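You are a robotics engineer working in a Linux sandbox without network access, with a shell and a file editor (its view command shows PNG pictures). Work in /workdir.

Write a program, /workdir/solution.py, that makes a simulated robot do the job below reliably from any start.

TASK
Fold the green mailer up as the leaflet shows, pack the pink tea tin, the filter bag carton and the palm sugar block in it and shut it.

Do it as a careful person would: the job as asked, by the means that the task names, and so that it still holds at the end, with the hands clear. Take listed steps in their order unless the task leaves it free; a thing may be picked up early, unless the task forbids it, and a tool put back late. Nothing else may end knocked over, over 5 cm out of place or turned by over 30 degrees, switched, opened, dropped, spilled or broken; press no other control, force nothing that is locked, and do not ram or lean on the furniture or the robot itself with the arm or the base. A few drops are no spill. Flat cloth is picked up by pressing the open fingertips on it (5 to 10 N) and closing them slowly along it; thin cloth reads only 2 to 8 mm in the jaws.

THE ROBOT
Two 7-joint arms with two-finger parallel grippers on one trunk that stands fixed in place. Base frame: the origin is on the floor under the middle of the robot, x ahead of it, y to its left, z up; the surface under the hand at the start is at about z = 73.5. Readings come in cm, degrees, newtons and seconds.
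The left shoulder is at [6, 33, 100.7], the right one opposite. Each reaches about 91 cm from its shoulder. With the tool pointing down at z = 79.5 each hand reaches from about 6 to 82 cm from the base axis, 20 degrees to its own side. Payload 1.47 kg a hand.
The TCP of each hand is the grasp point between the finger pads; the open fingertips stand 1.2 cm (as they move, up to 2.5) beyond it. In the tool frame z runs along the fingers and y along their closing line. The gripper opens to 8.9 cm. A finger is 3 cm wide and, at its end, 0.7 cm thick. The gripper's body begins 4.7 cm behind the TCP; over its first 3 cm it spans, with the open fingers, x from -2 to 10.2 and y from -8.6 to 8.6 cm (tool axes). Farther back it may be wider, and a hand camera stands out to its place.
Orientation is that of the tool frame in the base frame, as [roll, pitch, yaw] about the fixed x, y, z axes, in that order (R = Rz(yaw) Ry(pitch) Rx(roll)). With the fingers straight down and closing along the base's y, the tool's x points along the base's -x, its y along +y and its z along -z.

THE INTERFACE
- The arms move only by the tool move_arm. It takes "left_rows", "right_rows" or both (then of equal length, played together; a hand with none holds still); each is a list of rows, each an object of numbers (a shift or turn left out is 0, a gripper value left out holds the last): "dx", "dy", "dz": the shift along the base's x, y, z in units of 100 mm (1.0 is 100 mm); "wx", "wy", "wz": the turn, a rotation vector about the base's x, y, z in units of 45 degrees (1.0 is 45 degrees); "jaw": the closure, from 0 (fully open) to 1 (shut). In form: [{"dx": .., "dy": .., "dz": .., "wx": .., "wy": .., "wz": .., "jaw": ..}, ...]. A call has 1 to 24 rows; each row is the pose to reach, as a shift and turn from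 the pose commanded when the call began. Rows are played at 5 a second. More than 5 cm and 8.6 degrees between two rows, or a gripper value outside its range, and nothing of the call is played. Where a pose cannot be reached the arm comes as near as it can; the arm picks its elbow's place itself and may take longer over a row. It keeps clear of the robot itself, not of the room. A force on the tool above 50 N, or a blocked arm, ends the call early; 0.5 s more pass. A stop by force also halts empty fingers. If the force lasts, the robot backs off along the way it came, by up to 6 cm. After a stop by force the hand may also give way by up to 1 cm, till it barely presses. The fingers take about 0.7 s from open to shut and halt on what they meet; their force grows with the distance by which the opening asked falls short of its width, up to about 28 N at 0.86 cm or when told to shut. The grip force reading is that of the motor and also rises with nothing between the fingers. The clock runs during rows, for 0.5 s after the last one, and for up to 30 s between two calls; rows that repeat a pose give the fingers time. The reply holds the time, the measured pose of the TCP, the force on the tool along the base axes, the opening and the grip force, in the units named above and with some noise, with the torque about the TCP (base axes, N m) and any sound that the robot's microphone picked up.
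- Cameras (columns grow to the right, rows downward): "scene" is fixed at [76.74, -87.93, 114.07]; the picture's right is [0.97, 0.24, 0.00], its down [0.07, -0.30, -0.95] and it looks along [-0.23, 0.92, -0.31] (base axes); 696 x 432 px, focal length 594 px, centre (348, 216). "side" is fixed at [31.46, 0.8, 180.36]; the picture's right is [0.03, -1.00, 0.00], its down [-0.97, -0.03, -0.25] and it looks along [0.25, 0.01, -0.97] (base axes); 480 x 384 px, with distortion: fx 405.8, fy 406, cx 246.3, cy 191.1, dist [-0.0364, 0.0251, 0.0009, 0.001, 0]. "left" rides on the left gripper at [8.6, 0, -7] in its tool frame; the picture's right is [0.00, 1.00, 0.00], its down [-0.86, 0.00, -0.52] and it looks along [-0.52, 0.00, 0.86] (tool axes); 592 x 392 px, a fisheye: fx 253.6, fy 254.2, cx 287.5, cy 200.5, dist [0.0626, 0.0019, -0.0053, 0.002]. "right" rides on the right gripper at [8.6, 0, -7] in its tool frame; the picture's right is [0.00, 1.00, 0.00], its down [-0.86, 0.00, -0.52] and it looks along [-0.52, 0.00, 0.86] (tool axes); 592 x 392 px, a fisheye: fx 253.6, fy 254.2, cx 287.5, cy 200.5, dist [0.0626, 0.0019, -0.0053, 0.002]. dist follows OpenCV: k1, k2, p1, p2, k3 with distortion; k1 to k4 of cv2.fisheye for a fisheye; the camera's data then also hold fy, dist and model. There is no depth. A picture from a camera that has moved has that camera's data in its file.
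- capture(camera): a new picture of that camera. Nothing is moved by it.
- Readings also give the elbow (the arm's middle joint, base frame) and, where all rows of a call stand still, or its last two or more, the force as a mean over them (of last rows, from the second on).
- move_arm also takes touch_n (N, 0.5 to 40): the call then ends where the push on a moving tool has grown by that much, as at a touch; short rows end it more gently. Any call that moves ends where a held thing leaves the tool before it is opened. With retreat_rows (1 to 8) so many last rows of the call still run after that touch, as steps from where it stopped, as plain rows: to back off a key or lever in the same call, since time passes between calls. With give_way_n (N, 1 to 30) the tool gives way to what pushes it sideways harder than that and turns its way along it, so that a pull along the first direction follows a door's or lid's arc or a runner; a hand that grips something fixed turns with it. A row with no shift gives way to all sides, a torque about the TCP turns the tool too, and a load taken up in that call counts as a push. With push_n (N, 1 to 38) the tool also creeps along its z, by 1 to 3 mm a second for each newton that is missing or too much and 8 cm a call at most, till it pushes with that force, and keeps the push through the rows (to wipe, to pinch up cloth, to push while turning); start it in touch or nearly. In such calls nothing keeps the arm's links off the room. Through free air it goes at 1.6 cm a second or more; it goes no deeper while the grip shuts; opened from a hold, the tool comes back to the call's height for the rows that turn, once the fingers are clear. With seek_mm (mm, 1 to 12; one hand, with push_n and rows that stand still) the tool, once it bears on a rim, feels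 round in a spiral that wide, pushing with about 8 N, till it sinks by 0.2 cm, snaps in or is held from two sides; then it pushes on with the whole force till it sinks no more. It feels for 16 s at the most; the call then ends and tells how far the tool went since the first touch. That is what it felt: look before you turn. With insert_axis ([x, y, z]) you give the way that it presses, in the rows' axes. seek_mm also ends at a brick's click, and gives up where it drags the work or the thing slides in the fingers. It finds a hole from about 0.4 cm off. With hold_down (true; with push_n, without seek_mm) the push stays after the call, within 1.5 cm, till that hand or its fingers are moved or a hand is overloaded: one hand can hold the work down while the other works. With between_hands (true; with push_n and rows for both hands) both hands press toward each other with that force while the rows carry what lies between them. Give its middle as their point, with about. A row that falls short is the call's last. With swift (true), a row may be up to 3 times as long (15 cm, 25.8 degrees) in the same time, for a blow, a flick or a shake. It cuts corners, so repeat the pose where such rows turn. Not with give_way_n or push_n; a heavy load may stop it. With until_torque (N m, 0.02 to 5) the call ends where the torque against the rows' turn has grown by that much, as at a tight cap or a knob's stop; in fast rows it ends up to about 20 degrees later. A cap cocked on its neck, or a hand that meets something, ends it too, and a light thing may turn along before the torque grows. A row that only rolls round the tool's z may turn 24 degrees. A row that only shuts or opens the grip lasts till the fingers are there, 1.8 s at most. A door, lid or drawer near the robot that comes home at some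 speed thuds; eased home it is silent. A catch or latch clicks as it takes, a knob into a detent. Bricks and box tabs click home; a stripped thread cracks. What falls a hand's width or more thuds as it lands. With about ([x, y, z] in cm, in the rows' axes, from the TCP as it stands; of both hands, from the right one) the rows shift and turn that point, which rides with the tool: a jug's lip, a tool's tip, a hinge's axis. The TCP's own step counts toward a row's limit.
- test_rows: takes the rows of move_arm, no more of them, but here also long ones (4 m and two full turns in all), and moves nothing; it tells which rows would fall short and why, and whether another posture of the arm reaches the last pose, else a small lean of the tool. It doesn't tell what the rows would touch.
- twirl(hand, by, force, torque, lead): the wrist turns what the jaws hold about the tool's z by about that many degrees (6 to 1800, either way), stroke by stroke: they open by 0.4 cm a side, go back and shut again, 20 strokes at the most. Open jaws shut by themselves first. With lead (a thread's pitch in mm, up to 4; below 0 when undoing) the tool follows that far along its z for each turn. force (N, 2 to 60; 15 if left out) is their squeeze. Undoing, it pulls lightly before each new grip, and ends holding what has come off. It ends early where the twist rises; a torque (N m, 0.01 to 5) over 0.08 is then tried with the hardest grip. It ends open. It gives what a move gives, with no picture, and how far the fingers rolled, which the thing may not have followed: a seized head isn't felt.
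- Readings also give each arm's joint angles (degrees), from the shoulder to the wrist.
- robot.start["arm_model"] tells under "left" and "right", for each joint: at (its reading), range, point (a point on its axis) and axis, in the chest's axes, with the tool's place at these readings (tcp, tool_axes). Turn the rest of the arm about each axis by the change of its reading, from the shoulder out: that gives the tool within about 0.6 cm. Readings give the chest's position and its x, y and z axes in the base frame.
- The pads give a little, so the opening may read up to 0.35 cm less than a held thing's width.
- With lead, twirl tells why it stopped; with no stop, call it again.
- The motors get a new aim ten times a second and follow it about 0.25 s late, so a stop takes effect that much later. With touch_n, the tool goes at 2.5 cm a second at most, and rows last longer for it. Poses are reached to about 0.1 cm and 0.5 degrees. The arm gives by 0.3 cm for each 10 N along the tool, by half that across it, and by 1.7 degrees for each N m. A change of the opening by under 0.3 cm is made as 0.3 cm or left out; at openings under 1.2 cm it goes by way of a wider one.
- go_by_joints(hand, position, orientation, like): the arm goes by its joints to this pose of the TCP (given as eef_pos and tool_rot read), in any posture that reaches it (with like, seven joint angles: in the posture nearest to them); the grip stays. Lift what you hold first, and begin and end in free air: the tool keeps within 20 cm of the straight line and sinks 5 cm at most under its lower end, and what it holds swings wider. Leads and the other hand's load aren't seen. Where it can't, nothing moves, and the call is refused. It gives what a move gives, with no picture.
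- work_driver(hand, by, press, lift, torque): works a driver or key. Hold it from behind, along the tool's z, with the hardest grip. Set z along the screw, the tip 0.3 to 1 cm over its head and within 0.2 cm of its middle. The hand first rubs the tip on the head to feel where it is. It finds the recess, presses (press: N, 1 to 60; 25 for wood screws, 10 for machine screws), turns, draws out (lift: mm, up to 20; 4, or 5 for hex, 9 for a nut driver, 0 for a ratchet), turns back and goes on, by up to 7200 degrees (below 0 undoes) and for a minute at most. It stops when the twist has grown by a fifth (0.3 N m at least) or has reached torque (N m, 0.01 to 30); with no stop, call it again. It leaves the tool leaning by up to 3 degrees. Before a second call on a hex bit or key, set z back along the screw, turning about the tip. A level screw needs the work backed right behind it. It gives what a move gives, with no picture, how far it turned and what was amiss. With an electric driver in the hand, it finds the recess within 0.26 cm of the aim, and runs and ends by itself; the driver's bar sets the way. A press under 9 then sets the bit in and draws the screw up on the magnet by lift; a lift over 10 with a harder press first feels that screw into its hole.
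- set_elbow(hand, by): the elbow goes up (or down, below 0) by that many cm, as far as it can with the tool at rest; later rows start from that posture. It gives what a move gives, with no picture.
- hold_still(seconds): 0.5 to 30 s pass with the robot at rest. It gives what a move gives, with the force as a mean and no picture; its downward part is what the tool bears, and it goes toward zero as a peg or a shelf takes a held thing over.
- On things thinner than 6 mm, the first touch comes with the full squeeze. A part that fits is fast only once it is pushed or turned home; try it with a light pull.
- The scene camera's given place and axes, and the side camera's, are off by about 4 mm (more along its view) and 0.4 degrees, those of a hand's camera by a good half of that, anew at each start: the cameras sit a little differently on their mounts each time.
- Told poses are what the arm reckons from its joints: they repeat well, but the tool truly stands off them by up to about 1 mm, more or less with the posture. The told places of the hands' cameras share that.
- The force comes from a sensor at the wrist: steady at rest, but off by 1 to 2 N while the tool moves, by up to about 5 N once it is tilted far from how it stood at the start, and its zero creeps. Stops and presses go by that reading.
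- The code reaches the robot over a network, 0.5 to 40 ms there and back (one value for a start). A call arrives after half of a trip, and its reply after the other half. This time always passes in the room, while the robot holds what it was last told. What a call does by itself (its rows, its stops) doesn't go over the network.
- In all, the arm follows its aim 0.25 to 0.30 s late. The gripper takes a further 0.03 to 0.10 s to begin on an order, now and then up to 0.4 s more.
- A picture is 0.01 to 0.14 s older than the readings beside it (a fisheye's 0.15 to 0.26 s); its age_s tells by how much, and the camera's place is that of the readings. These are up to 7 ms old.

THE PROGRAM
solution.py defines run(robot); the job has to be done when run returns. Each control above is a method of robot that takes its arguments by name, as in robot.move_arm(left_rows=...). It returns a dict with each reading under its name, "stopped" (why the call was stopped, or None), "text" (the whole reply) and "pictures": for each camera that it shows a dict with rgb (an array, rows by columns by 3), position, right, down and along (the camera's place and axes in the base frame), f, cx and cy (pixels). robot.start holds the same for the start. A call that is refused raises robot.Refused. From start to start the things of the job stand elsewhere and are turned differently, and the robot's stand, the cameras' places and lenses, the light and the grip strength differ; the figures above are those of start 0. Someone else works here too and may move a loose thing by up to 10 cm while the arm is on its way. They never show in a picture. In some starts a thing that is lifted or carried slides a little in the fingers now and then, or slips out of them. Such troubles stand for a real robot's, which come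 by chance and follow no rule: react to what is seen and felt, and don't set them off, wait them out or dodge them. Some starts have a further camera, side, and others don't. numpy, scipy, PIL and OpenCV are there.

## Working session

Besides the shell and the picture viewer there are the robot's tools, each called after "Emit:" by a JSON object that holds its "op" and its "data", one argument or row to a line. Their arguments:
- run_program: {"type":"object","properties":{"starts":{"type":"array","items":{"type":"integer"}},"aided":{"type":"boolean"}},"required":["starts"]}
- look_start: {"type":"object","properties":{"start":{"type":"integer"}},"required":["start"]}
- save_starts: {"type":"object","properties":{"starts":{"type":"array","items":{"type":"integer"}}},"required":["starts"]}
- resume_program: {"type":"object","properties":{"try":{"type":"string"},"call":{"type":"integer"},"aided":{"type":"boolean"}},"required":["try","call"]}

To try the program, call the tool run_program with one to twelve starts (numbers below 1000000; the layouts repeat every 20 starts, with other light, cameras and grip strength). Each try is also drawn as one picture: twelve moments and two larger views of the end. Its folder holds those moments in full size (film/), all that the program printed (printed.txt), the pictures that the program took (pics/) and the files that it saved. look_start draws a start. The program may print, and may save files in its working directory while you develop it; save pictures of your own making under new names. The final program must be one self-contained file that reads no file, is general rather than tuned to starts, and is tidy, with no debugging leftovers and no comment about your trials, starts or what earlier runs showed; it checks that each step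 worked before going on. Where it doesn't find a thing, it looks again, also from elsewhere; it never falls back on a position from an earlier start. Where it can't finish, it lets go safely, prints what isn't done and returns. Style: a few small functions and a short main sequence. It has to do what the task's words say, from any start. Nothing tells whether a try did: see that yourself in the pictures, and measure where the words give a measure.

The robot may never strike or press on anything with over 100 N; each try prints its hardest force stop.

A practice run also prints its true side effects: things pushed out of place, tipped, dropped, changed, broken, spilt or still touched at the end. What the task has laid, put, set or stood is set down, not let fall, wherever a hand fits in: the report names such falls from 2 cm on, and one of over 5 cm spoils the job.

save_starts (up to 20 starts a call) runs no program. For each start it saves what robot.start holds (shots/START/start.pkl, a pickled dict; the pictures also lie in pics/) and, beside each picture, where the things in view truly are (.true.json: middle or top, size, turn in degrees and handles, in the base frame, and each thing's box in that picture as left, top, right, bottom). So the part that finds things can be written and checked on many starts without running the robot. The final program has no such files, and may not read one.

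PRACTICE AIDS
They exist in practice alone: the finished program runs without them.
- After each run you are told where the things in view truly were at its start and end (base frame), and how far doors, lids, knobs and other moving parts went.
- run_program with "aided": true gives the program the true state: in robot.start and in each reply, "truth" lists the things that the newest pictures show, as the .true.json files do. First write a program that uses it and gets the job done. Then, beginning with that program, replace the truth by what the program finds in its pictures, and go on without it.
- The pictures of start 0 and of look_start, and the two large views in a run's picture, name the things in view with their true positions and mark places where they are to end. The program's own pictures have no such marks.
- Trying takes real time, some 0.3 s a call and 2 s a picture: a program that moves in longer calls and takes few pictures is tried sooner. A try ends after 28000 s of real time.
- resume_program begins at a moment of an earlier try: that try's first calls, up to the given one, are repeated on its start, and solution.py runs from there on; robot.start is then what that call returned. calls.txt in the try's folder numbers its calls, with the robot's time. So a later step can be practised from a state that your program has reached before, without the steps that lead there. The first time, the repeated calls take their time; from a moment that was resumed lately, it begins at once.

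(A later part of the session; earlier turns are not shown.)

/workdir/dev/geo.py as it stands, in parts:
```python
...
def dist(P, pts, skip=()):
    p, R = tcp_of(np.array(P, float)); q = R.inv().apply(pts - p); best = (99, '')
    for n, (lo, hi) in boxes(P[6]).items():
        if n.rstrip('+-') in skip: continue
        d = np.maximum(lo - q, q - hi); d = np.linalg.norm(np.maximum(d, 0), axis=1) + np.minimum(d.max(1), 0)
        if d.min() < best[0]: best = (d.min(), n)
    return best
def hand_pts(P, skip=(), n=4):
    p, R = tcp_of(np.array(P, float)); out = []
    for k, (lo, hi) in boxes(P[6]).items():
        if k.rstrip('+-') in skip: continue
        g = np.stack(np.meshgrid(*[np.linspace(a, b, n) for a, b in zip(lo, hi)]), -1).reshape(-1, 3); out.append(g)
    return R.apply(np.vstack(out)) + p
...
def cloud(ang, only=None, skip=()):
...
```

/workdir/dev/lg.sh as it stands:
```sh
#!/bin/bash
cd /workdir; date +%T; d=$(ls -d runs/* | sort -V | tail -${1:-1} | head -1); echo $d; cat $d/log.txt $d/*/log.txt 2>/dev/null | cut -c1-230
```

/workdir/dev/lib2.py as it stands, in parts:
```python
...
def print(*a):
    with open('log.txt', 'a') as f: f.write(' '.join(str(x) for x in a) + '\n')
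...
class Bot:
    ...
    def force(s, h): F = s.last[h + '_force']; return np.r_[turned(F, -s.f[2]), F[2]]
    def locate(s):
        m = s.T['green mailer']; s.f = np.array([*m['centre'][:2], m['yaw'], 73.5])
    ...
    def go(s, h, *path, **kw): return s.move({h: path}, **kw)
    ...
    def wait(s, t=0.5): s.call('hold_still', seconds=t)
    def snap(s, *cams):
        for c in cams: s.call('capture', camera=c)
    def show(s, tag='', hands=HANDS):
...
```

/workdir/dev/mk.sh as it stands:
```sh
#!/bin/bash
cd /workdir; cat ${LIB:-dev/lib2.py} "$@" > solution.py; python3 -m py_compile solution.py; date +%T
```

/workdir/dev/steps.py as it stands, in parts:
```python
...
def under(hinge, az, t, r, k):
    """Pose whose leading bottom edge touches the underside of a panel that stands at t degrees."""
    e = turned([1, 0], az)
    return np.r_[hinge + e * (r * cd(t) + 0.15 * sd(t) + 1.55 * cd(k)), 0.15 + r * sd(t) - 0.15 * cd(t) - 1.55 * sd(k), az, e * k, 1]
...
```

Emit:
{"op": "resume_program", "data": {
  "try": "024_start16",
  "call": 82,
  "aided": true
}}

```text
start 16: the program ran to its end; ended at 189 s after 40 calls; force stops 1, the hardest at 61 N; side effects: mailer front is still touched; mailer left inner is still touched; picture: runs/027_start16/film.png
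truly, at the start (base frame, cm): green mailer middle [50.2, 12.3, 73.6], turned 1.0 degrees; pink tea tin middle [57.5, -29.0, 75.4], turned 13.0 degrees; green mailer inside top [50.2, 12.7, 73.8], turned 1.0 degrees; filter bag carton middle [56.1, -20.1, 75.3], turned 4.0 degrees; palm sugar block middle [54.7, -11.2, 75.3], turned 12.0 degrees; order board middle [56.1, -20.1, 73.9], turned 9.0 degrees; green mailer left outer wall middle [37.7, 12.0, 73.6], turned to -0.0 degrees (shut 90.0, open 0.0); green mailer left wall top middle [34.2, 11.9, 73.6], turned to -0.0 degrees (shut 90.0, open 0.0); green mailer left inner wall middle [30.8, 11.9, 73.6], turned to -0.0 degrees (shut 90.0, open 0.0); green mailer left back ear middle [38.4, 21.0, 73.6], turned to 0.0 degrees (shut 90.0, open 0.0); green mailer left front ear middle [38.8, 3.1, 73.6], turned to -0.0 degrees (shut 90.0, open 0.0); green mailer front wall middle [50.4, 3.3, 73.6], turned to 0.0 degrees (shut 90.0, open 0.0); green mailer back wall middle [50.0, 21.4, 73.6], turned to -0.0 degrees (shut 90.0, open 0.0); green mailer right front ear middle [62.0, 3.7, 73.6], turned to -0.0 degrees (shut 90.0, open 0.0); green mailer left lid wing middle [39.3, 30.1, 73.6], turned to 0.0 degrees (shut 90.0, open 0.0); green mailer lid middle [49.8, 30.3, 73.6], turned to -0.0 degrees (shut 90.0, open 0.0)
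truly, at the end (base frame, cm): green mailer middle [48.6, 20.9, 73.6], turned -91.0 degrees; pink tea tin middle [57.5, -29.0, 75.4], turned 13.0 degrees; green mailer inside top [49.0, 20.9, 73.8], turned -91.0 degrees; filter bag carton middle [56.1, -20.1, 75.3], turned 4.0 degrees; palm sugar block middle [54.7, -11.2, 75.3], turned 12.0 degrees; green mailer front wall middle [42.6, 21.0, 76.8], turned to 89.0 degrees (shut 90.0, open 0.0); green mailer left inner wall middle [48.7, 31.1, 81.3], turned to 81.4 degrees (shut 90.0, open 0.0); green mailer right front ear middle [42.5, 9.4, 76.7], turned to -0.9 degrees (shut 90.0, open 0.0); green mailer left wall top middle [48.7, 33.6, 79.4], turned to 9.1 degrees (shut 90.0, open 0.0); green mailer left front ear middle [45.3, 29.6, 76.7], turned to 98.8 degrees (shut 90.0, open 0.0); green mailer left outer wall middle [48.7, 31.9, 76.4], turned to 59.3 degrees (shut 90.0, open 0.0); green mailer right outer wall middle [48.4, 8.4, 73.7], turned to 0.4 degrees (shut 90.0, open 0.0); green mailer left back ear middle [53.7, 30.4, 77.5], turned to 77.9 degrees (shut 90.0, open 0.0); green mailer right wall top middle [48.4, 5.0, 73.7], turned to 0.8 degrees (shut 90.0, open 0.0); green mailer back wall middle [55.9, 20.9, 76.5], turned to 62.9 degrees (shut 90.0, open 0.0); green mailer right back ear middle [55.8, 9.2, 76.3], turned to -1.2 degrees (shut 90.0, open 0.0)
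truly, parts that move: green mailer left outer wall turns from 90 (shut) to 0 (open) degrees: -0 at the start, -0.1 to 87.8 on the way, 59.3 at the end; green mailer left wall top turns from 90 (shut) to 0 (open) degrees: -0 at the start, -0 to 16.3 on the way, 9.1 at the end; green mailer left inner wall turns from 90 (shut) to 0 (open) degrees: -0 at the start, -0 to 95.4 on the way, 81.4 at the end; green mailer left back ear turns from 90 (shut) to 0 (open) degrees: 0 at the start, 0 to 113 on the way, 77.9 at the end; green mailer left front ear turns from 90 (shut) to 0 (open) degrees: -0 at the start, -0 to 100.3 on the way, 98.8 at the end; green mailer front wall turns from 90 (shut) to 0 (open) degrees: 0 at the start, 0 to 89.9 on the way, 89 at the end; green mailer back wall turns from 90 (shut) to 0 (open) degrees: -0 at the start, -0 to 63.8 on the way, 62.9 at the end; green mailer right front ear turns from 90 (shut) to 0 (open) degrees: -0 at the start, -0.9 to -0 on the way, -0.9 at the end
```

```bash
cd /workdir && dev/lg.sh
```

```text
15:32:36
runs/027_start16
#8 142s pre: L[-23.75,-0.71,0.25] F[-9.7,1.6,0.0] R[3.98,-5.90,2.69] F[4.6,-2.1,13.0] | box 0.2,-0.0,0.0 y-1 | BW=61.6 FW=89.8 LBE=89.1 LFE=98.8 RBE=-1.3
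#9 143s lift: L[-23.40,-0.72,2.13] F[-8.9,0.5,1.8] | box 0.2,-0.0,0.0 y-1 | BW=61.6 FW=89.8 LBE=89.1 LFE=98.8 LIW=9.4 LWT=9.3 RBE=-1.3
#10 145s lift: L[-22.63,-0.71,3.73] F[-7.3,0.5,2.7] | box 0.2,-0.0,0.0 y-1 | BW=61.6 FW=89.8 LBE=89.1 LFE=98.8 LIW=19.3 LWT=15.5 RBE=-1.3
#11 146s lift: L[-21.48,-0.71,5.03] F[-5.3,-0.2,3.7] | box 0.2,-0.0,0.0 y-1 | BW=61.6 FW=89.8 LBE=89.1 LFE=98.8 LIW=35.3 LWT=15.8 RBE=-1.3
#12 147s lift: L[-20.10,-0.72,5.87] F[-3.7,-0.5,4.1] | box 0.2,-0.0,0.0 y-1 | BW=61.6 FW=89.8 LBE=89.1 LFE=98.8 LIW=51.1 LWT=15.3 RBE=-1.3
#14 151s off: L[-25.85,-0.72,5.67] F[0.1,-0.5,-0.3] | box 0.2,-0.0,0.0 y-1 | BW=61.6 FW=89.7 LFE=98.8 LIW=23.4 LWT=1.8 RBE=-1.3
#16 154s turned: L[-23.56,-0.02,1.85] F[0.6,0.7,-0.6] | box 0.1,-0.0,0.0 y-1 | BW=61.6 FW=89.7 LFE=98.8 LIW=23.4 LWT=1.8 RBE=-1.2
#17 155s sweep: L[-21.37,0.14,2.55] F[-13.1,1.7,8.3] | box 0.4,0.1,0.0 y-1 | BW=61.7 FW=89.8 LBE=89.1 LFE=98.8 LIW=31.7 LWT=1.7 RBE=-1.2
#18 156s sweep: L[-19.38,-0.04,4.71] F[-0.9,1.9,0.8] | box 0.4,0.1,0.1 y-1 | BW=61.7 FW=89.9 LBE=89.1 LFE=98.8 LIW=48.2 LWT=12.3 RBE=-1.2
#19 157s sweep: L[-17.83,-0.07,7.00] F[-0.5,0.9,-1.0] | box 0.3,0.1,0.1 y-1 | BW=61.7 FW=89.8 LBE=89.1 LFE=98.8 LIW=48.8 LOW=13.2 LWT=13.8 RBE=-1.2
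#20 158s sweep: L[-15.66,-0.07,9.03] F[-1.0,0.9,-1.0] | box 0.3,0.1,0.1 y-1 | BW=61.7 FW=89.7 LBE=89.1 LFE=98.8 LIW=57.6 LOW=27.6 LWT=15.7
#21 159s sweep: L[-13.42,-0.08,10.04] F[-1.7,0.2,0.7] | box 0.3,0.1,0.0 y-1 | BW=61.7 FW=89.7 LBE=89.1 LFE=98.8 LIW=65.9 LOW=42.6 LWT=16.3
#22 160s sweep: L[-10.25,-0.09,9.87] F[-1.2,1.1,0.1] | box 0.3,0.1,0.1 y-1 | BW=61.7 FW=89.7 LBE=89.1 LFE=98.8 LIW=71.1 LOW=63.6 LWT=15.8
#23 162s sweep: L[-8.31,-0.05,8.23] F[-1.0,0.5,0.6] | box 0.3,0.1,0.0 y-1 | BW=61.7 FW=89.7 LBE=89.1 LFE=98.8 LIW=85.5 LOW=74.3 LWT=15.3
#24 162s sweep: L[-7.83,0.71,7.39] F[0.5,1.1,21.9] | box 0.3,0.4,0.0 y-2 | BW=63.2 FW=89.3 LBE=109.6 LFE=98.8 LIW=87.8 LOW=85.8 LWT=16.0
   ! 25 stopped in row 2 (left hand): the force on the tool passed its limit at 61 N (the readings are from after the stop); the commanded pose is now the measured one
#25 163s sweep: L[-6.90,1.23,6.95] F[2.5,-2.2,8.5] | box 0.1,0.6,0.0 y-2 | BW=63.8 FW=88.8 LBE=113.0 LFE=100.3 LIW=91.1 LOW=87.8 LWT=12.3
#26 164s sweep: L[-7.18,0.90,4.09] F[4.3,10.9,16.1] | box -0.8,-0.6,0.1 y2 | BW=62.8 FW=89.6 LBE=106.3 LFE=98.8 LIW=93.6 LOW=84.7 LWT=10.4
#28 165s pinch 7.08: L[-7.89,0.37,3.69] F[2.6,6.5,10.5] | box -0.7,-0.6,0.0 y2 | BW=61.9 FW=89.8 LBE=96.7 LFE=98.8 LIW=93.7 LOW=79.7 LWT=11.2
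#29 166s pinch 7.08: L[-8.45,0.34,3.65] F[1.7,4.1,12.2] | box -0.7,-0.6,0.1 y2 | BW=61.6 FW=89.7 LBE=88.7 LFE=98.8 LIW=94.5 LOW=75.5 LWT=11.2
#30 167s pinch 7.08: L[-8.92,0.33,3.69] F[2.0,5.0,11.1] | box -0.7,-0.6,0.0 y2 | BW=61.9 FW=89.7 LBE=81.1 LFE=98.8 LIW=95.2 LOW=71.5 LWT=11.2
#31 167s pinch 7.13: L[-9.06,0.36,3.66] F[1.0,4.9,10.6] | box -0.7,-0.6,0.1 y2 | BW=62.0 FW=89.7 LBE=79.0 LFE=98.8 LIW=95.4 LOW=70.4 LWT=11.2
#32 173s pinch 7.13: L[-9.07,0.31,3.72] F[0.8,4.6,11.2] | box -0.7,-0.6,0.1 y2 | BW=62.2 FW=89.7 LBE=78.9 LFE=98.8 LIW=95.4 LOW=70.2 LWT=11.2
#36 175s held: L[-9.07,0.30,3.72] F[1.2,4.4,11.0] R[3.41,-6.33,2.59] F[-4.6,-5.8,2.8] | box -0.7,-0.6,0.1 y2 | BW=62.3 FW=89.7 LBE=78.9 LFE=98.8 LIW=95.4 LOW=70.1 LWT=11.2
   ! 37 stopped in row 5 (left hand): the held thing left the tool; the commanded pose is now the measured one
#40 189s free: L[-9.37,-2.86,9.07] F[-0.5,-0.2,0.2] R[3.89,-5.47,2.60] F[0.3,-0.0,1.4] | box 0.2,0.6,0.0 y-2 | BW=62.9 FW=89.0 LBE=77.9 LFE=98.8 LIW=81.4 LOW=59.3 LWT=9.1 RBE=-1.2
```

```bash
cd /workdir && ls runs/027_start16/pics runs/027_start16/film; python3 - <<'EOF'
import cv2,glob,numpy as np
fs=sorted(glob.glob('runs/027_start16/pics/*_scene.png'))[-3:]
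t=[cv2.resize(cv2.imread(f)[130:300,200:400],None,fx=2.5,fy=2.5,interpolation=cv2.INTER_CUBIC) for f in fs]
l=[cv2.imread(f) for f in sorted(glob.glob('runs/027_start16/pics/*_left.png'))[-2:]]
a=np.hstack(t); b=np.hstack(l); b=cv2.resize(b,(a.shape[1],int(b.shape[0]*a.shape[1]/b.shape[1])))
cv2.imwrite('/tmp/a.png',np.vstack([a,b]))
EOF
```

```text
runs/027_start16/film:
00_133s.png
01_133s.png
02_140s.png
03_149s.png
04_154s.png
05_162s.png
06_164s.png
07_175s.png
08_175s.png
09_189s.png
10_189s.png
11_189s.png

runs/027_start16/pics:
106_left.json
106_left.png
107_scene.json
107_scene.png
124_scene.json
124_scene.png
136_scene.json
136_scene.png
144_scene.json
144_scene.png
145_side.json
145_side.png
146_left.json
146_left.png
149_scene.json
149_scene.png
150_side.json
150_side.png
151_left.json
151_left.png
```

View /tmp/a.png

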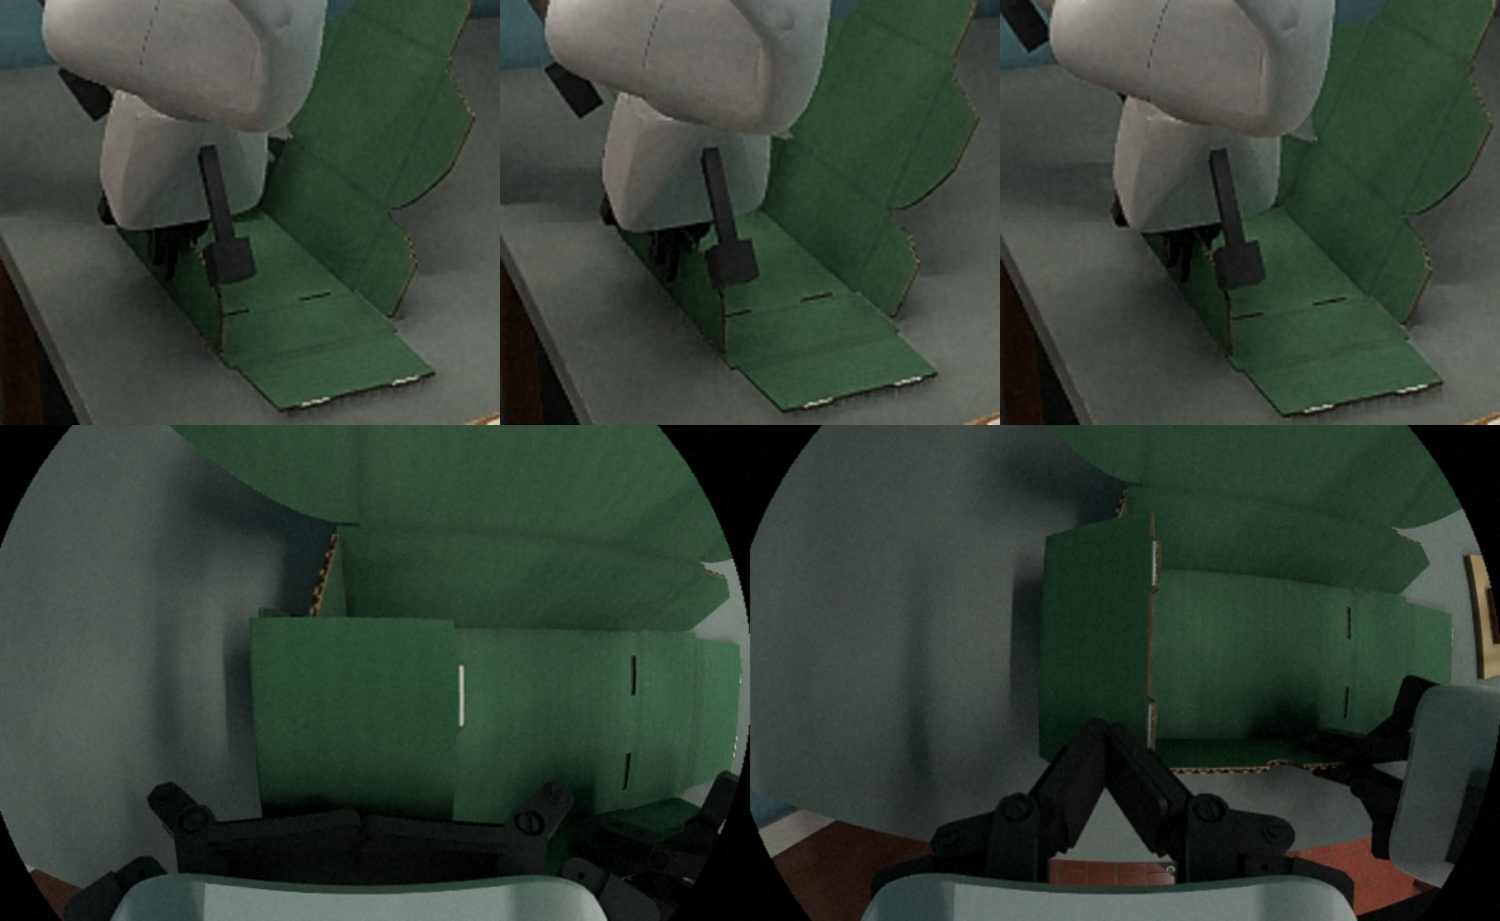

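```bash
cd /workdir
cat runs/023_start16/log.txt | cut -c1-200; cat runs/023_start16/calls.txt | tr '\n' ';'
```

```text
#12 20s pre: L[-2.28,2.85,0.84] F[-4.6,3.2,26.3] R[-2.22,-13.50,0.16] F[-1.6,-15.4,5.2] | box 0.2,0.2,0.0 y1 | 
#13 24s lifted: R[-2.28,-9.21,6.11] F[-0.2,-5.9,7.5] | box 0.2,0.3,0.0 y1 | FW=71.4
#14 26s off: R[-2.46,-14.93,5.72] F[0.0,0.5,-0.2] | box 0.2,0.2,0.0 y1 | FW=32.8
#16 34s over: R[-2.47,-4.20,2.56] F[-1.3,-4.7,3.6] | box 0.1,-0.0,0.0 y0 | FW=136.7 LFE=-4.2 RFE=-4.2
#17 36s rest: R[-2.60,-12.62,9.18] F[0.1,-0.1,0.0] | box 0.1,-0.0,0.0 y0 | FW=78.2 LFE=-1.0 RFE=-1.0
#29 56s pre: L[-10.94,23.55,0.13] F[-0.1,8.7,-0.1] R[-17.40,0.10,0.38] F[-3.0,-5.9,20.5] | box -0.0,-0.1,0.8 y-1 t2 | FW=78.2 LFE=-1.0 LIW=-10.7 LOW=-5.4 LWT=-10.2
#30 57s lift: L[-10.90,23.45,1.92] F[0.9,6.3,-0.2] | box -0.0,-0.2,0.9 y-1 t2 | BW=3.5 FW=78.2 LFE=-1.0 LIW=-10.3 LLW=1.9 LOW=-6.3 LWT=-10.0 lid=2.8
#31 58s lift: L[-10.91,22.93,4.43] F[0.1,5.9,0.2] | box -0.0,-0.2,0.8 y-1 t2 | BW=9.1 FW=78.2 LFE=-1.0 LIW=-10.8 LLW=4.5 LOW=-5.5 LWT=-10.1 lid=8.1
#32 59s lift: L[-10.94,21.68,7.55] F[0.2,4.7,0.4] | box -0.0,-0.2,0.8 y-1 t2 | BW=18.0 FW=78.2 LFE=-1.0 LIW=-11.0 LLW=7.0 LOW=-4.9 LWT=-10.4 lid=12.6
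#33 60s lift: L[-10.94,19.17,11.10] F[-0.4,2.9,0.4] | box -0.0,-0.2,0.6 y-1 t2 | BW=33.4 FW=78.2 LFE=-1.0 LIW=-11.6 LLW=8.2 LOW=-4.3 LWT=-10.7 lid=12.9
#34 61s lift: L[-10.89,17.10,13.00] F[-0.2,2.4,0.6] | box -0.0,-0.2,0.6 y-1 t2 | BW=43.7 FW=78.2 LFE=-1.0 LIW=-11.8 LLW=8.2 LOW=-3.9 LWT=-10.8 lid=12.9
#36 65s off: L[-18.88,23.02,12.95] F[0.0,0.0,0.0] R[-17.48,0.12,0.35] F[-4.3,-6.9,21.2] | box -0.0,-0.2,0.6 y-1 t3 | BW=12.2 FW=78.1 LFE=-1.0 LIW=-11.2 LOW=-5.1 LWT=-10.6 lid=-1.3 ROW=1.3
#37 68s under: L[-3.08,27.86,2.85] F[0.9,-1.5,-0.1] R[-17.49,0.02,0.34] F[-4.3,-5.6,20.8] | box -0.1,0.0,0.7 y0 t3 | BW=15.4 FW=78.1 LFE=-1.0 LIW=-11.2 LOW=-5.2 LWT=-10.6
#38 69s fold: L[-3.05,23.35,12.68] F[0.7,-0.7,-0.8] | box -0.1,0.0,1.2 y0 t1 | BW=35.2 FW=78.1 LFE=-1.0 LIW=-9.9 LOW=-6.2 LWT=-9.5 lid=6.5 TF=1.5
#39 70s fold: L[-3.05,14.54,19.11] F[1.1,-0.0,-0.1] | box -0.1,0.0,1.2 y0 t1 | BW=61.8 FW=78.1 LFE=-1.0 LIW=-9.9 LOW=-5.9 LWT=-9.4 lid=10.3 TF=2.6
#40 71s fold: L[-3.02,3.92,20.32] F[1.4,-0.0,0.2] | box -0.1,0.0,1.0 y0 t1 | BW=93.8 FW=78.1 LFE=-1.0 LIW=-10.9 LOW=-4.4 LWT=-10.0 lid=9.4 TF=2.6
#41 72s fold: L[-3.03,-6.00,16.01] F[0.6,0.2,0.6] | box -0.1,0.0,0.6 y0 t2 | BW=125.1 FW=78.1 LFE=-1.0 LIW=-11.6 LOW=-4.0 LWT=-10.9 lid=8.7 TF=2.5
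#42 73s fold: L[-3.06,-9.06,12.86] F[0.6,0.4,0.6] | box -0.1,0.0,0.6 y0 t2 | BW=135.5 FW=78.1 LFE=-1.0 LIW=-12.1 LOW=-3.0 LWT=-11.1 lid=10.9 TF=2.5
#43 78s over: L[-3.07,-9.05,12.87] F[0.3,-0.3,0.8] R[-17.53,0.06,0.32] F[-4.6,-5.4,20.8] | box -0.1,0.0,0.5 y0 t2 | BW=135.6 FW=78.1 LBE=-1.6 LFE=-1.0 LIW=-12.2 LOW=-3.0 LWT=-11.1 lid=10.7 TF=2.5
#44 81s rest: L[-3.07,16.17,18.34] F[0.9,-1.1,-0.2] R[-17.55,0.06,0.31] F[-4.8,-5.7,21.2] | box -0.1,0.0,0.6 y0 t2 | BW=74.1 FW=78.1 LBE=-1.4 LFE=-1.0 LIW=-11.6 LOW=-4.1 LWT=-10.9 lid=1.2 TF=1.5
1 4.2 s move_arm;2 8.1 s move_arm;3 8.1 s capture;4 8.1 s capture;5 9.9 s move_arm;6 11.0 s move_arm;7 13.5 s move_arm;8 15.1 s move_arm;9 16.0 s move_arm;10 18.2 s move_arm;11 19.4 s move_arm;12 20.1 s move_arm;13 24.1 s move_arm;14 26.0 s move_arm;15 29.5 s move_arm;16 34.0 s hold_still;17 35.9 s move_arm;18 36.9 s move_arm;19 41.2 s move_arm;20 46.4 s move_arm;21 46.4 s capture;22 46.5 s capture;23 47.8 s move_arm;24 48.9 s move_arm;25 50.0 s move_arm;26 51.6 s move_arm;27 52.6 s move_arm;28 54.7 s move_arm;29 55.6 s move_arm;30 56.8 s move_arm;31 57.9 s move_arm;32 59.0 s move_arm;33 60.1 s move_arm;34 61.1 s move_arm;35 63.1 s hold_still;36 64.6 s move_arm;37 67.5 s move_arm;38 68.6 s move_arm;39 70.0 s move_arm;40 71.1 s move_arm;41 72.2 s move_arm;42 73.2 s move_arm;43 77.7 s hold_still;44 80.8 s move_arm;45 82.7 s move_arm;46 83.6 s move_arm;47 83.6 s capture;48 83.6 s capture;
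```

```bash
cd /workdir && cat > dev/e12.py <<'EOF'
def run(robot):
    b = Bot(robot); b.snap('side'); b.locate(); h = 'right'; H = np.array([-2.5, -5.9])
    arc = lambda t: under(H, -90, t, 5.2, 25)
    for T in (137, 142, 147, 152, 157, 163):
        b.go(h, *[arc(t) for t in np.linspace(120, T, 6)]); b.wait(0.5); b.show('over %d' % T, [h]); b.wait(4); b.show('held', [h])
        if b.force(h)[2] > 28: break
        b.go(h, *[arc(t) for t in np.linspace(125, 70, 5)]); b.wait(0.5); b.show('rest', [h])
    b.go(h, *[arc(t) for t in np.linspace(125, 70, 5)]); b.wait(0.5); b.show('rest', [h]); b.wait(20); b.show('later', [h])
    for i in range(3):
        b.go(h, *[arc(t) for t in np.linspace(80, 120, 6)]); b.wait(0.5); b.show('push', [h])
        b.go(h, *[arc(t) for t in np.linspace(110, 70, 5)]); b.wait(0.5); b.show('rest', [h])
EOF
dev/mk.sh dev/steps.py dev/e12.py
```

```text
15:36:02
```

Emit:
{"op": "resume_program", "data": {
  "try": "023_start16",
  "call": 16,
  "aided": true
}}

```text
start 16: the program ran to its end; ended at 134 s after 46 calls; force stops 0; side effects: mailer is still touched; picture: runs/028_start16/film.png
truly, at the start (base frame, cm): green mailer middle [50.2, 12.3, 73.6], turned 1.0 degrees; pink tea tin middle [57.5, -29.0, 75.4], turned 13.0 degrees; green mailer inside top [50.2, 12.7, 73.8], turned 1.0 degrees; filter bag carton middle [56.1, -20.1, 75.3], turned 4.0 degrees; palm sugar block middle [54.7, -11.2, 75.3], turned 12.0 degrees; order board middle [56.1, -20.1, 73.9], turned 9.0 degrees; green mailer left outer wall middle [37.7, 12.0, 73.6], turned to -0.0 degrees (shut 90.0, open 0.0); green mailer left wall top middle [34.2, 11.9, 73.6], turned to -0.0 degrees (shut 90.0, open 0.0); green mailer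 left inner wall middle [30.8, 11.9, 73.6], turned to -0.0 degrees (shut 90.0, open 0.0); green mailer left back ear middle [38.4, 21.0, 73.6], turned to 0.0 degrees (shut 90.0, open 0.0); green mailer left front ear middle [38.8, 3.1, 73.6], turned to -0.0 degrees (shut 90.0, open 0.0); green mailer front wall middle [50.4, 3.3, 73.6], turned to 0.0 degrees (shut 90.0, open 0.0); green mailer back wall middle [50.0, 21.4, 73.6], turned to -0.0 degrees (shut 90.0, open 0.0); green mailer right front ear middle [62.0, 3.7, 73.6], turned to -0.0 degrees (shut 90.0, open 0.0); green mailer left lid wing middle [39.3, 30.1, 73.6], turned to 0.0 degrees (shut 90.0, open 0.0); green mailer lid middle [49.8, 30.3, 73.6], turned to -0.0 degrees (shut 90.0, open 0.0)
truly, at the end (base frame, cm): green mailer middle [50.7, 12.5, 73.6], turned 2.0 degrees; pink tea tin middle [57.5, -29.0, 75.4], turned 13.0 degrees; green mailer inside top [50.7, 12.9, 73.8], turned 2.0 degrees; filter bag carton middle [56.1, -20.1, 75.3], turned 4.0 degrees; palm sugar block middle [54.7, -11.2, 75.3], turned 12.0 degrees; green mailer front wall middle [50.9, 6.9, 76.8], turned to 94.3 degrees (shut 90.0, open 0.0); green mailer back wall middle [50.4, 21.6, 73.6], turned to 0.0 degrees (shut 90.0, open 0.0); green mailer left front ear middle [39.9, 4.9, 76.8], turned to -37.6 degrees (shut 90.0, open 0.0); green mailer left outer wall middle [38.2, 12.1, 73.7], turned to 0.1 degrees (shut 90.0, open 0.0); green mailer left back ear middle [38.8, 21.0, 73.7], turned to 0.1 degrees (shut 90.0, open 0.0); green mailer left wall top middle [34.7, 11.9, 73.7], turned to -0.0 degrees (shut 90.0, open 0.0); green mailer right front ear middle [62.0, 5.7, 76.8], turned to -37.6 degrees (shut 90.0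, open 0.0); green mailer lid middle [50.0, 30.5, 73.7], turned to -0.0 degrees (shut 90.0, open 0.0); green mailer right back ear middle [62.0, 21.9, 73.7], turned to 0.0 degrees (shut 90.0, open 0.0); green mailer right outer wall middle [63.2, 13.0, 73.7], turned to 0.1 degrees (shut 90.0, open 0.0); green mailer left lid wing middle [39.5, 30.1, 73.7], turned to 0.0 degrees (shut 90.0, open 0.0)
truly, parts that move: green mailer left outer wall turns from 90 (shut) to 0 (open) degrees: -0 at the start, -0 to 0.1 on the way, 0.1 at the end; green mailer left wall top turns from 90 (shut) to 0 (open) degrees: -0 at the start, -0 to -0 on the way, -0 at the end; green mailer left inner wall turns from 90 (shut) to 0 (open) degrees: -0 at the start, -0 to -0 on the way, -0 at the end; green mailer left back ear turns from 90 (shut) to 0 (open) degrees: 0 at the start, 0 to 0.1 on the way, 0.1 at the end; green mailer left front ear turns from 90 (shut) to 0 (open) degrees: -0 at the start, -68.6 to -0 on the way, -37.6 at the end; green mailer front wall turns from 90 (shut) to 0 (open) degrees: 0 at the start, 0 to 158.1 on the way, 94.3 at the end; green mailer back wall turns from 90 (shut) to 0 (open) degrees: -0 at the start, -0 to -0 on the way, 0 at the end; green mailer right front ear turns from 90 (shut) to 0 (open) degrees: -0 at the start, -68.6 to -0 on the way, -37.6 at the end
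```

```bash
cd /workdir && dev/lg.sh
```

```text
15:38:02
runs/028_start16
#3 37s over 137: R[-2.56,-3.62,3.08] F[-1.6,-3.5,3.7] | box 0.0,0.0,0.0 y0 | FW=136.8 LFE=-4.2 RFE=-4.2
#4 41s held: R[-2.55,-3.61,3.07] F[-1.5,-3.3,3.6] | box 0.0,0.0,0.0 y0 | FW=136.9 LFE=-4.4 RFE=-4.4
#6 44s rest: R[-2.56,-9.14,4.10] F[0.0,0.0,-0.1] | box 0.0,0.0,0.0 y0 | FW=81.0 LFE=-1.0 RFE=-1.0
#8 47s over 142: R[-2.53,-3.38,2.75] F[-2.4,-7.0,4.5] | box 0.0,0.0,0.0 y0 | FW=141.5 LFE=-13.8 RFE=-13.8
#9 51s held: R[-2.52,-3.37,2.75] F[-2.0,-6.7,4.4] | box 0.0,0.0,0.0 y0 | FW=141.6 LFE=-14.0 RFE=-14.0
#11 54s rest: R[-2.62,-9.12,4.08] F[0.2,-0.2,-0.2] | box 0.0,0.0,0.0 y0 | FW=84.0
#13 57s over 147: R[-2.50,-3.21,2.44] F[-1.8,-8.8,6.2] | box 0.0,0.0,0.0 y0 | FW=145.2 LFE=-23.4 RFE=-23.4
#14 61s held: R[-2.49,-3.18,2.41] F[-1.7,-8.0,5.4] | box 0.0,0.0,0.0 y0 | FW=145.7 LFE=-25.8 RFE=-25.8
#16 64s rest: R[-2.59,-9.13,4.08] F[0.1,-0.3,-0.1] | box 0.0,0.0,0.0 y0 | FW=86.5 LFE=-10.3 RFE=-10.3
#18 67s over 152: R[-2.51,-2.99,2.14] F[-4.1,-10.2,8.0] | box 0.1,0.1,0.0 y0 | FW=149.7 LFE=-37.9 RFE=-37.9
#19 71s held: R[-2.50,-2.90,2.04] F[-3.1,-7.9,5.9] | box 0.1,0.1,0.0 y0 | FW=151.1 LFE=-44.8 RFE=-44.8
#21 74s rest: R[-2.57,-9.12,4.13] F[-0.0,-0.1,-0.1] | box 0.1,0.1,0.0 y0 | FW=89.6 LFE=-21.0 RFE=-21.0
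#23 77s over 157: R[-2.55,-2.75,1.78] F[-3.8,-8.6,8.2] | box 0.1,0.1,0.0 y0 | FW=154.9 LFE=-57.5 RFE=-57.5
#24 81s held: R[-2.53,-2.74,1.78] F[-3.6,-8.1,7.9] | box 0.1,0.1,0.0 y0 | FW=155.1 LFE=-58.8 RFE=-58.8
#26 84s rest: R[-2.55,-9.09,4.09] F[-0.1,-0.2,0.0] | box 0.1,0.1,0.0 y0 | FW=92.3 LFE=-30.7 RFE=-30.7
#28 87s over 163: R[-2.50,-2.62,1.63] F[-7.1,-12.9,17.1] | box 0.1,0.1,0.0 y0 | FW=158.1 LFE=-68.1 RFE=-68.1
#29 91s held: R[-2.48,-2.61,1.63] F[-6.5,-12.4,16.6] | box 0.1,0.1,0.0 y0 | FW=158.1 LFE=-68.6 RFE=-68.6
#31 94s rest: R[-2.56,-9.11,4.08] F[-0.1,0.0,0.0] | box 0.1,0.1,0.0 y0 | FW=94.3 LFE=-37.6 RFE=-37.6
#33 96s rest: R[-2.55,-9.11,4.11] F[-0.0,-0.2,-0.1] | box 0.1,0.1,0.0 y0 | FW=94.3 LFE=-37.6 RFE=-37.6
#34 117s later: R[-2.55,-9.11,4.11] F[-0.1,-0.2,-0.1] | box 0.2,0.1,0.0 y0 | FW=94.3 LFE=-37.6 RFE=-37.6
#36 120s push: R[-2.58,-4.67,3.87] F[0.5,-1.5,0.4] | box 0.2,-0.0,0.0 y0 | FW=122.0 LFE=-37.6 RFE=-37.6
#38 123s rest: R[-2.59,-9.05,4.12] F[-0.1,-0.1,0.0] | box 0.2,-0.0,0.0 y0 | FW=94.3 LFE=-37.6 RFE=-37.6
#40 126s push: R[-2.63,-4.70,3.83] F[0.1,-0.6,0.7] | box 0.2,-0.0,0.0 y0 | FW=122.0 LFE=-37.6 RFE=-37.6
#42 128s rest: R[-2.57,-9.06,4.08] F[0.1,-0.1,0.0] | box 0.2,-0.0,0.0 y0 | FW=94.3 LFE=-37.6 RFE=-37.6
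#44 131s push: R[-2.62,-4.70,3.84] F[0.3,-1.6,0.2] | box 0.2,-0.0,0.0 y0 | FW=122.1 LFE=-37.6 RFE=-37.6
#46 134s rest: R[-2.55,-9.05,4.08] F[0.1,-0.3,0.0] | box 0.2,-0.0,0.0 y0 | FW=94.3 LFE=-37.6 RFE=-37.6
```

```bash
cd /workdir
cat > dev/s2.py <<'EOF'
import sys; sys.path.insert(0,'/workdir/dev')
from geo import *
BACK = [(13.6,10.6,1.0,90,40,0),(13.6,7.5,1.0,90,40,0),(13.5,5.5,1.0,90,40,0),(13.0,4.1,1.0,90,40,-3),(12.6,3.3,1.2,90,40,-8),(12.8,2.6,1.7,45,38,-10),(12.6,2.2,1.6,0,34,-10),(11.0,1.7,1.1,0,12,-11),(8.8,1.7,1.0,0,8,-12),(7.2,2.3,1.0,0,6,-17),(6.6,2.9,1.0,0,6,-22)]
FRONT = [(13.6,-10.4,2.3,0,8,0),(14,-6.5,2.3,0,8,0),(13.6,-4,2.3,0,8,0),(12.2,-2.4,2.3,0,8,0),(9.6,-1.9,2.3,0,8,0),(7.8,-2.2,2.3,0,8,0),(6.8,-2.9,2.3,0,8,0)]
def earang(P, name, ang):
    for a in np.arange(179,-30,-1.0):
        if dist(P, cloud({**ang,name:a},only=[name]))[0] < 0.15: return a
for path,name,extra in ((BACK,'bearR',{'fearR':-20}),(FRONT,'fearR',{'bearR':90})):
  for a,b_ in zip(path,path[1:]):
    for k in (0.5,1):
        P=np.r_[np.array(a)*(1-k)+np.array(b_)*k,1]; out=[]
        for w in (85,90,96):
            ang={'front':90,'back':w,**extra}
            d=dist(P,cloud(ang,skip=(name,'base','outerR'))); out.append('%.1f %s'%d)
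        print(np.round(P[:6],1), out, 'low %.2f'%hand_pts(P)[:,2].min(), earang(P,name,{'front':90,'back':90}))
EOF
python3 dev/s2.py
```

```text
[13.6  9.   1.  90.  40.   0. ] ['1.3 knuckle-', '1.8 knuckle-', '2.2 finger+'] low 0.53 -16.0
[13.6  7.5  1.  90.  40.   0. ] ['1.0 finger+', '1.0 finger+', '1.0 finger+'] low 0.53 1.0
[13.6  6.5  1.  90.  40.   0. ] ['0.9 finger+', '0.9 finger+', '0.9 finger+'] low 0.53 13.0
[13.5  5.5  1.  90.  40.   0. ] ['0.9 finger+', '0.9 finger+', '0.9 finger+'] low 0.53 25.0
[13.2  4.8  1.  90.  40.  -1.5] ['1.0 knuckle-', '1.0 knuckle-', '1.0 knuckle-'] low 0.49 35.0
[13.   4.1  1.  90.  40.  -3. ] ['0.8 palm', '0.9 palm', '0.8 knuckle-'] low 0.45 43.0
[12.8  3.7  1.1 90.  40.  -5.5] ['0.6 palm', '0.6 palm', '0.5 knuckle-'] low 0.49 49.0
[12.6  3.3  1.2 90.  40.  -8. ] ['1.1 palm', '0.4 palm', '0.4 palm'] low 0.53 54.0
[12.7  3.   1.4 67.5 39.  -9. ] ['1.4 finger+', '1.2 knuckle-', '0.9 knuckle-'] low 0.82 57.0
[ 12.8   2.6   1.7  45.   38.  -10. ] ['1.3 finger+', '1.3 finger+', '0.9 knuckle-'] low 0.80 58.0
[ 12.7   2.4   1.6  22.5  36.  -10. ] ['1.4 finger+', '1.2 knuckle-', '1.0 palm'] low 0.64 61.0
[ 12.6   2.2   1.6   0.   34.  -10. ] ['1.7 tip+', '1.7 tip+', '1.7 tip+'] low 0.62 62.0
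[ 11.8   2.    1.4   0.   23.  -10.5] ['1.1 palm', '0.5 palm', '-0.5 body'] low 0.62 75.0
[ 11.    1.7   1.1   0.   12.  -11. ] ['1.0 knuckle-', '0.4 knuckle-', '-0.4 knuckle-'] low 0.64 84.0
[  9.9   1.7   1.    0.   10.  -11.5] ['1.1 knuckle-', '0.4 knuckle-', '-0.4 knuckle-'] low 0.64 99.0
[  8.8   1.7   1.    0.    8.  -12. ] ['1.1 knuckle-', '0.4 knuckle-', '-0.3 knuckle-'] low 0.63 116.0
[  8.    2.    1.    0.    7.  -14.5] ['1.1 palm', '0.4 knuckle-', '-0.3 knuckle-'] low 0.63 129.0
[  7.2   2.3   1.    0.    6.  -17. ] ['1.0 palm', '0.5 knuckle-', '-0.3 knuckle-'] low 0.63 140.0
[  6.9   2.6   1.    0.    6.  -19.5] ['1.0 palm', '0.5 knuckle-', '-0.3 knuckle-'] low 0.60 144.0
[  6.6   2.9   1.    0.    6.  -22. ] ['0.9 palm', '0.5 knuckle-', '-0.3 knuckle-'] low 0.57 148.0
[13.8 -8.4  2.3  0.   8.   0. ] ['3.0 tip-', '3.0 tip-', '3.0 tip-'] low 2.08 -12.0
[14.  -6.5  2.3  0.   8.   0. ] ['2.0 tip-', '2.0 tip-', '2.0 tip-'] low 2.08 12.0
[13.8 -5.2  2.3  0.   8.   0. ] ['2.0 tip+', '2.0 tip+', '2.0 tip+'] low 2.08 32.0
[13.6 -4.   2.3  0.   8.   0. ] ['2.0 tip+', '2.0 tip+', '2.0 tip+'] low 2.08 45.0
[12.9 -3.2  2.3  0.   8.   0. ] ['2.3 tip+', '2.3 tip+', '2.2 body'] low 2.08 59.0
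[12.2 -2.4  2.3  0.   8.   0. ] ['2.5 root+', '2.5 finger-', '1.4 body'] low 2.08 69.0
[10.9 -2.2  2.3  0.   8.   0. ] ['1.7 root+', '1.5 finger-', '1.1 body'] low 2.08 85.0
[ 9.6 -1.9  2.3  0.   8.   0. ] ['1.4 finger-', '1.2 finger-', '0.7 finger-'] low 2.08 106.0
[ 8.7 -2.   2.3  0.   8.   0. ] ['1.4 root2+', '1.3 finger-', '0.6 body'] low 2.08 124.0
[ 7.8 -2.2  2.3  0.   8.   0. ] ['1.2 root2+', '1.2 root2+', '0.7 body'] low 2.08 136.0
[ 7.3 -2.6  2.3  0.   8.   0. ] ['1.0 root+', '1.0 root+', '1.0 root+'] low 2.08 145.0
[ 6.8 -2.9  2.3  0.   8.   0. ] ['0.6 root+', '0.6 root+', '0.6 root+'] low 2.08 156.0
```

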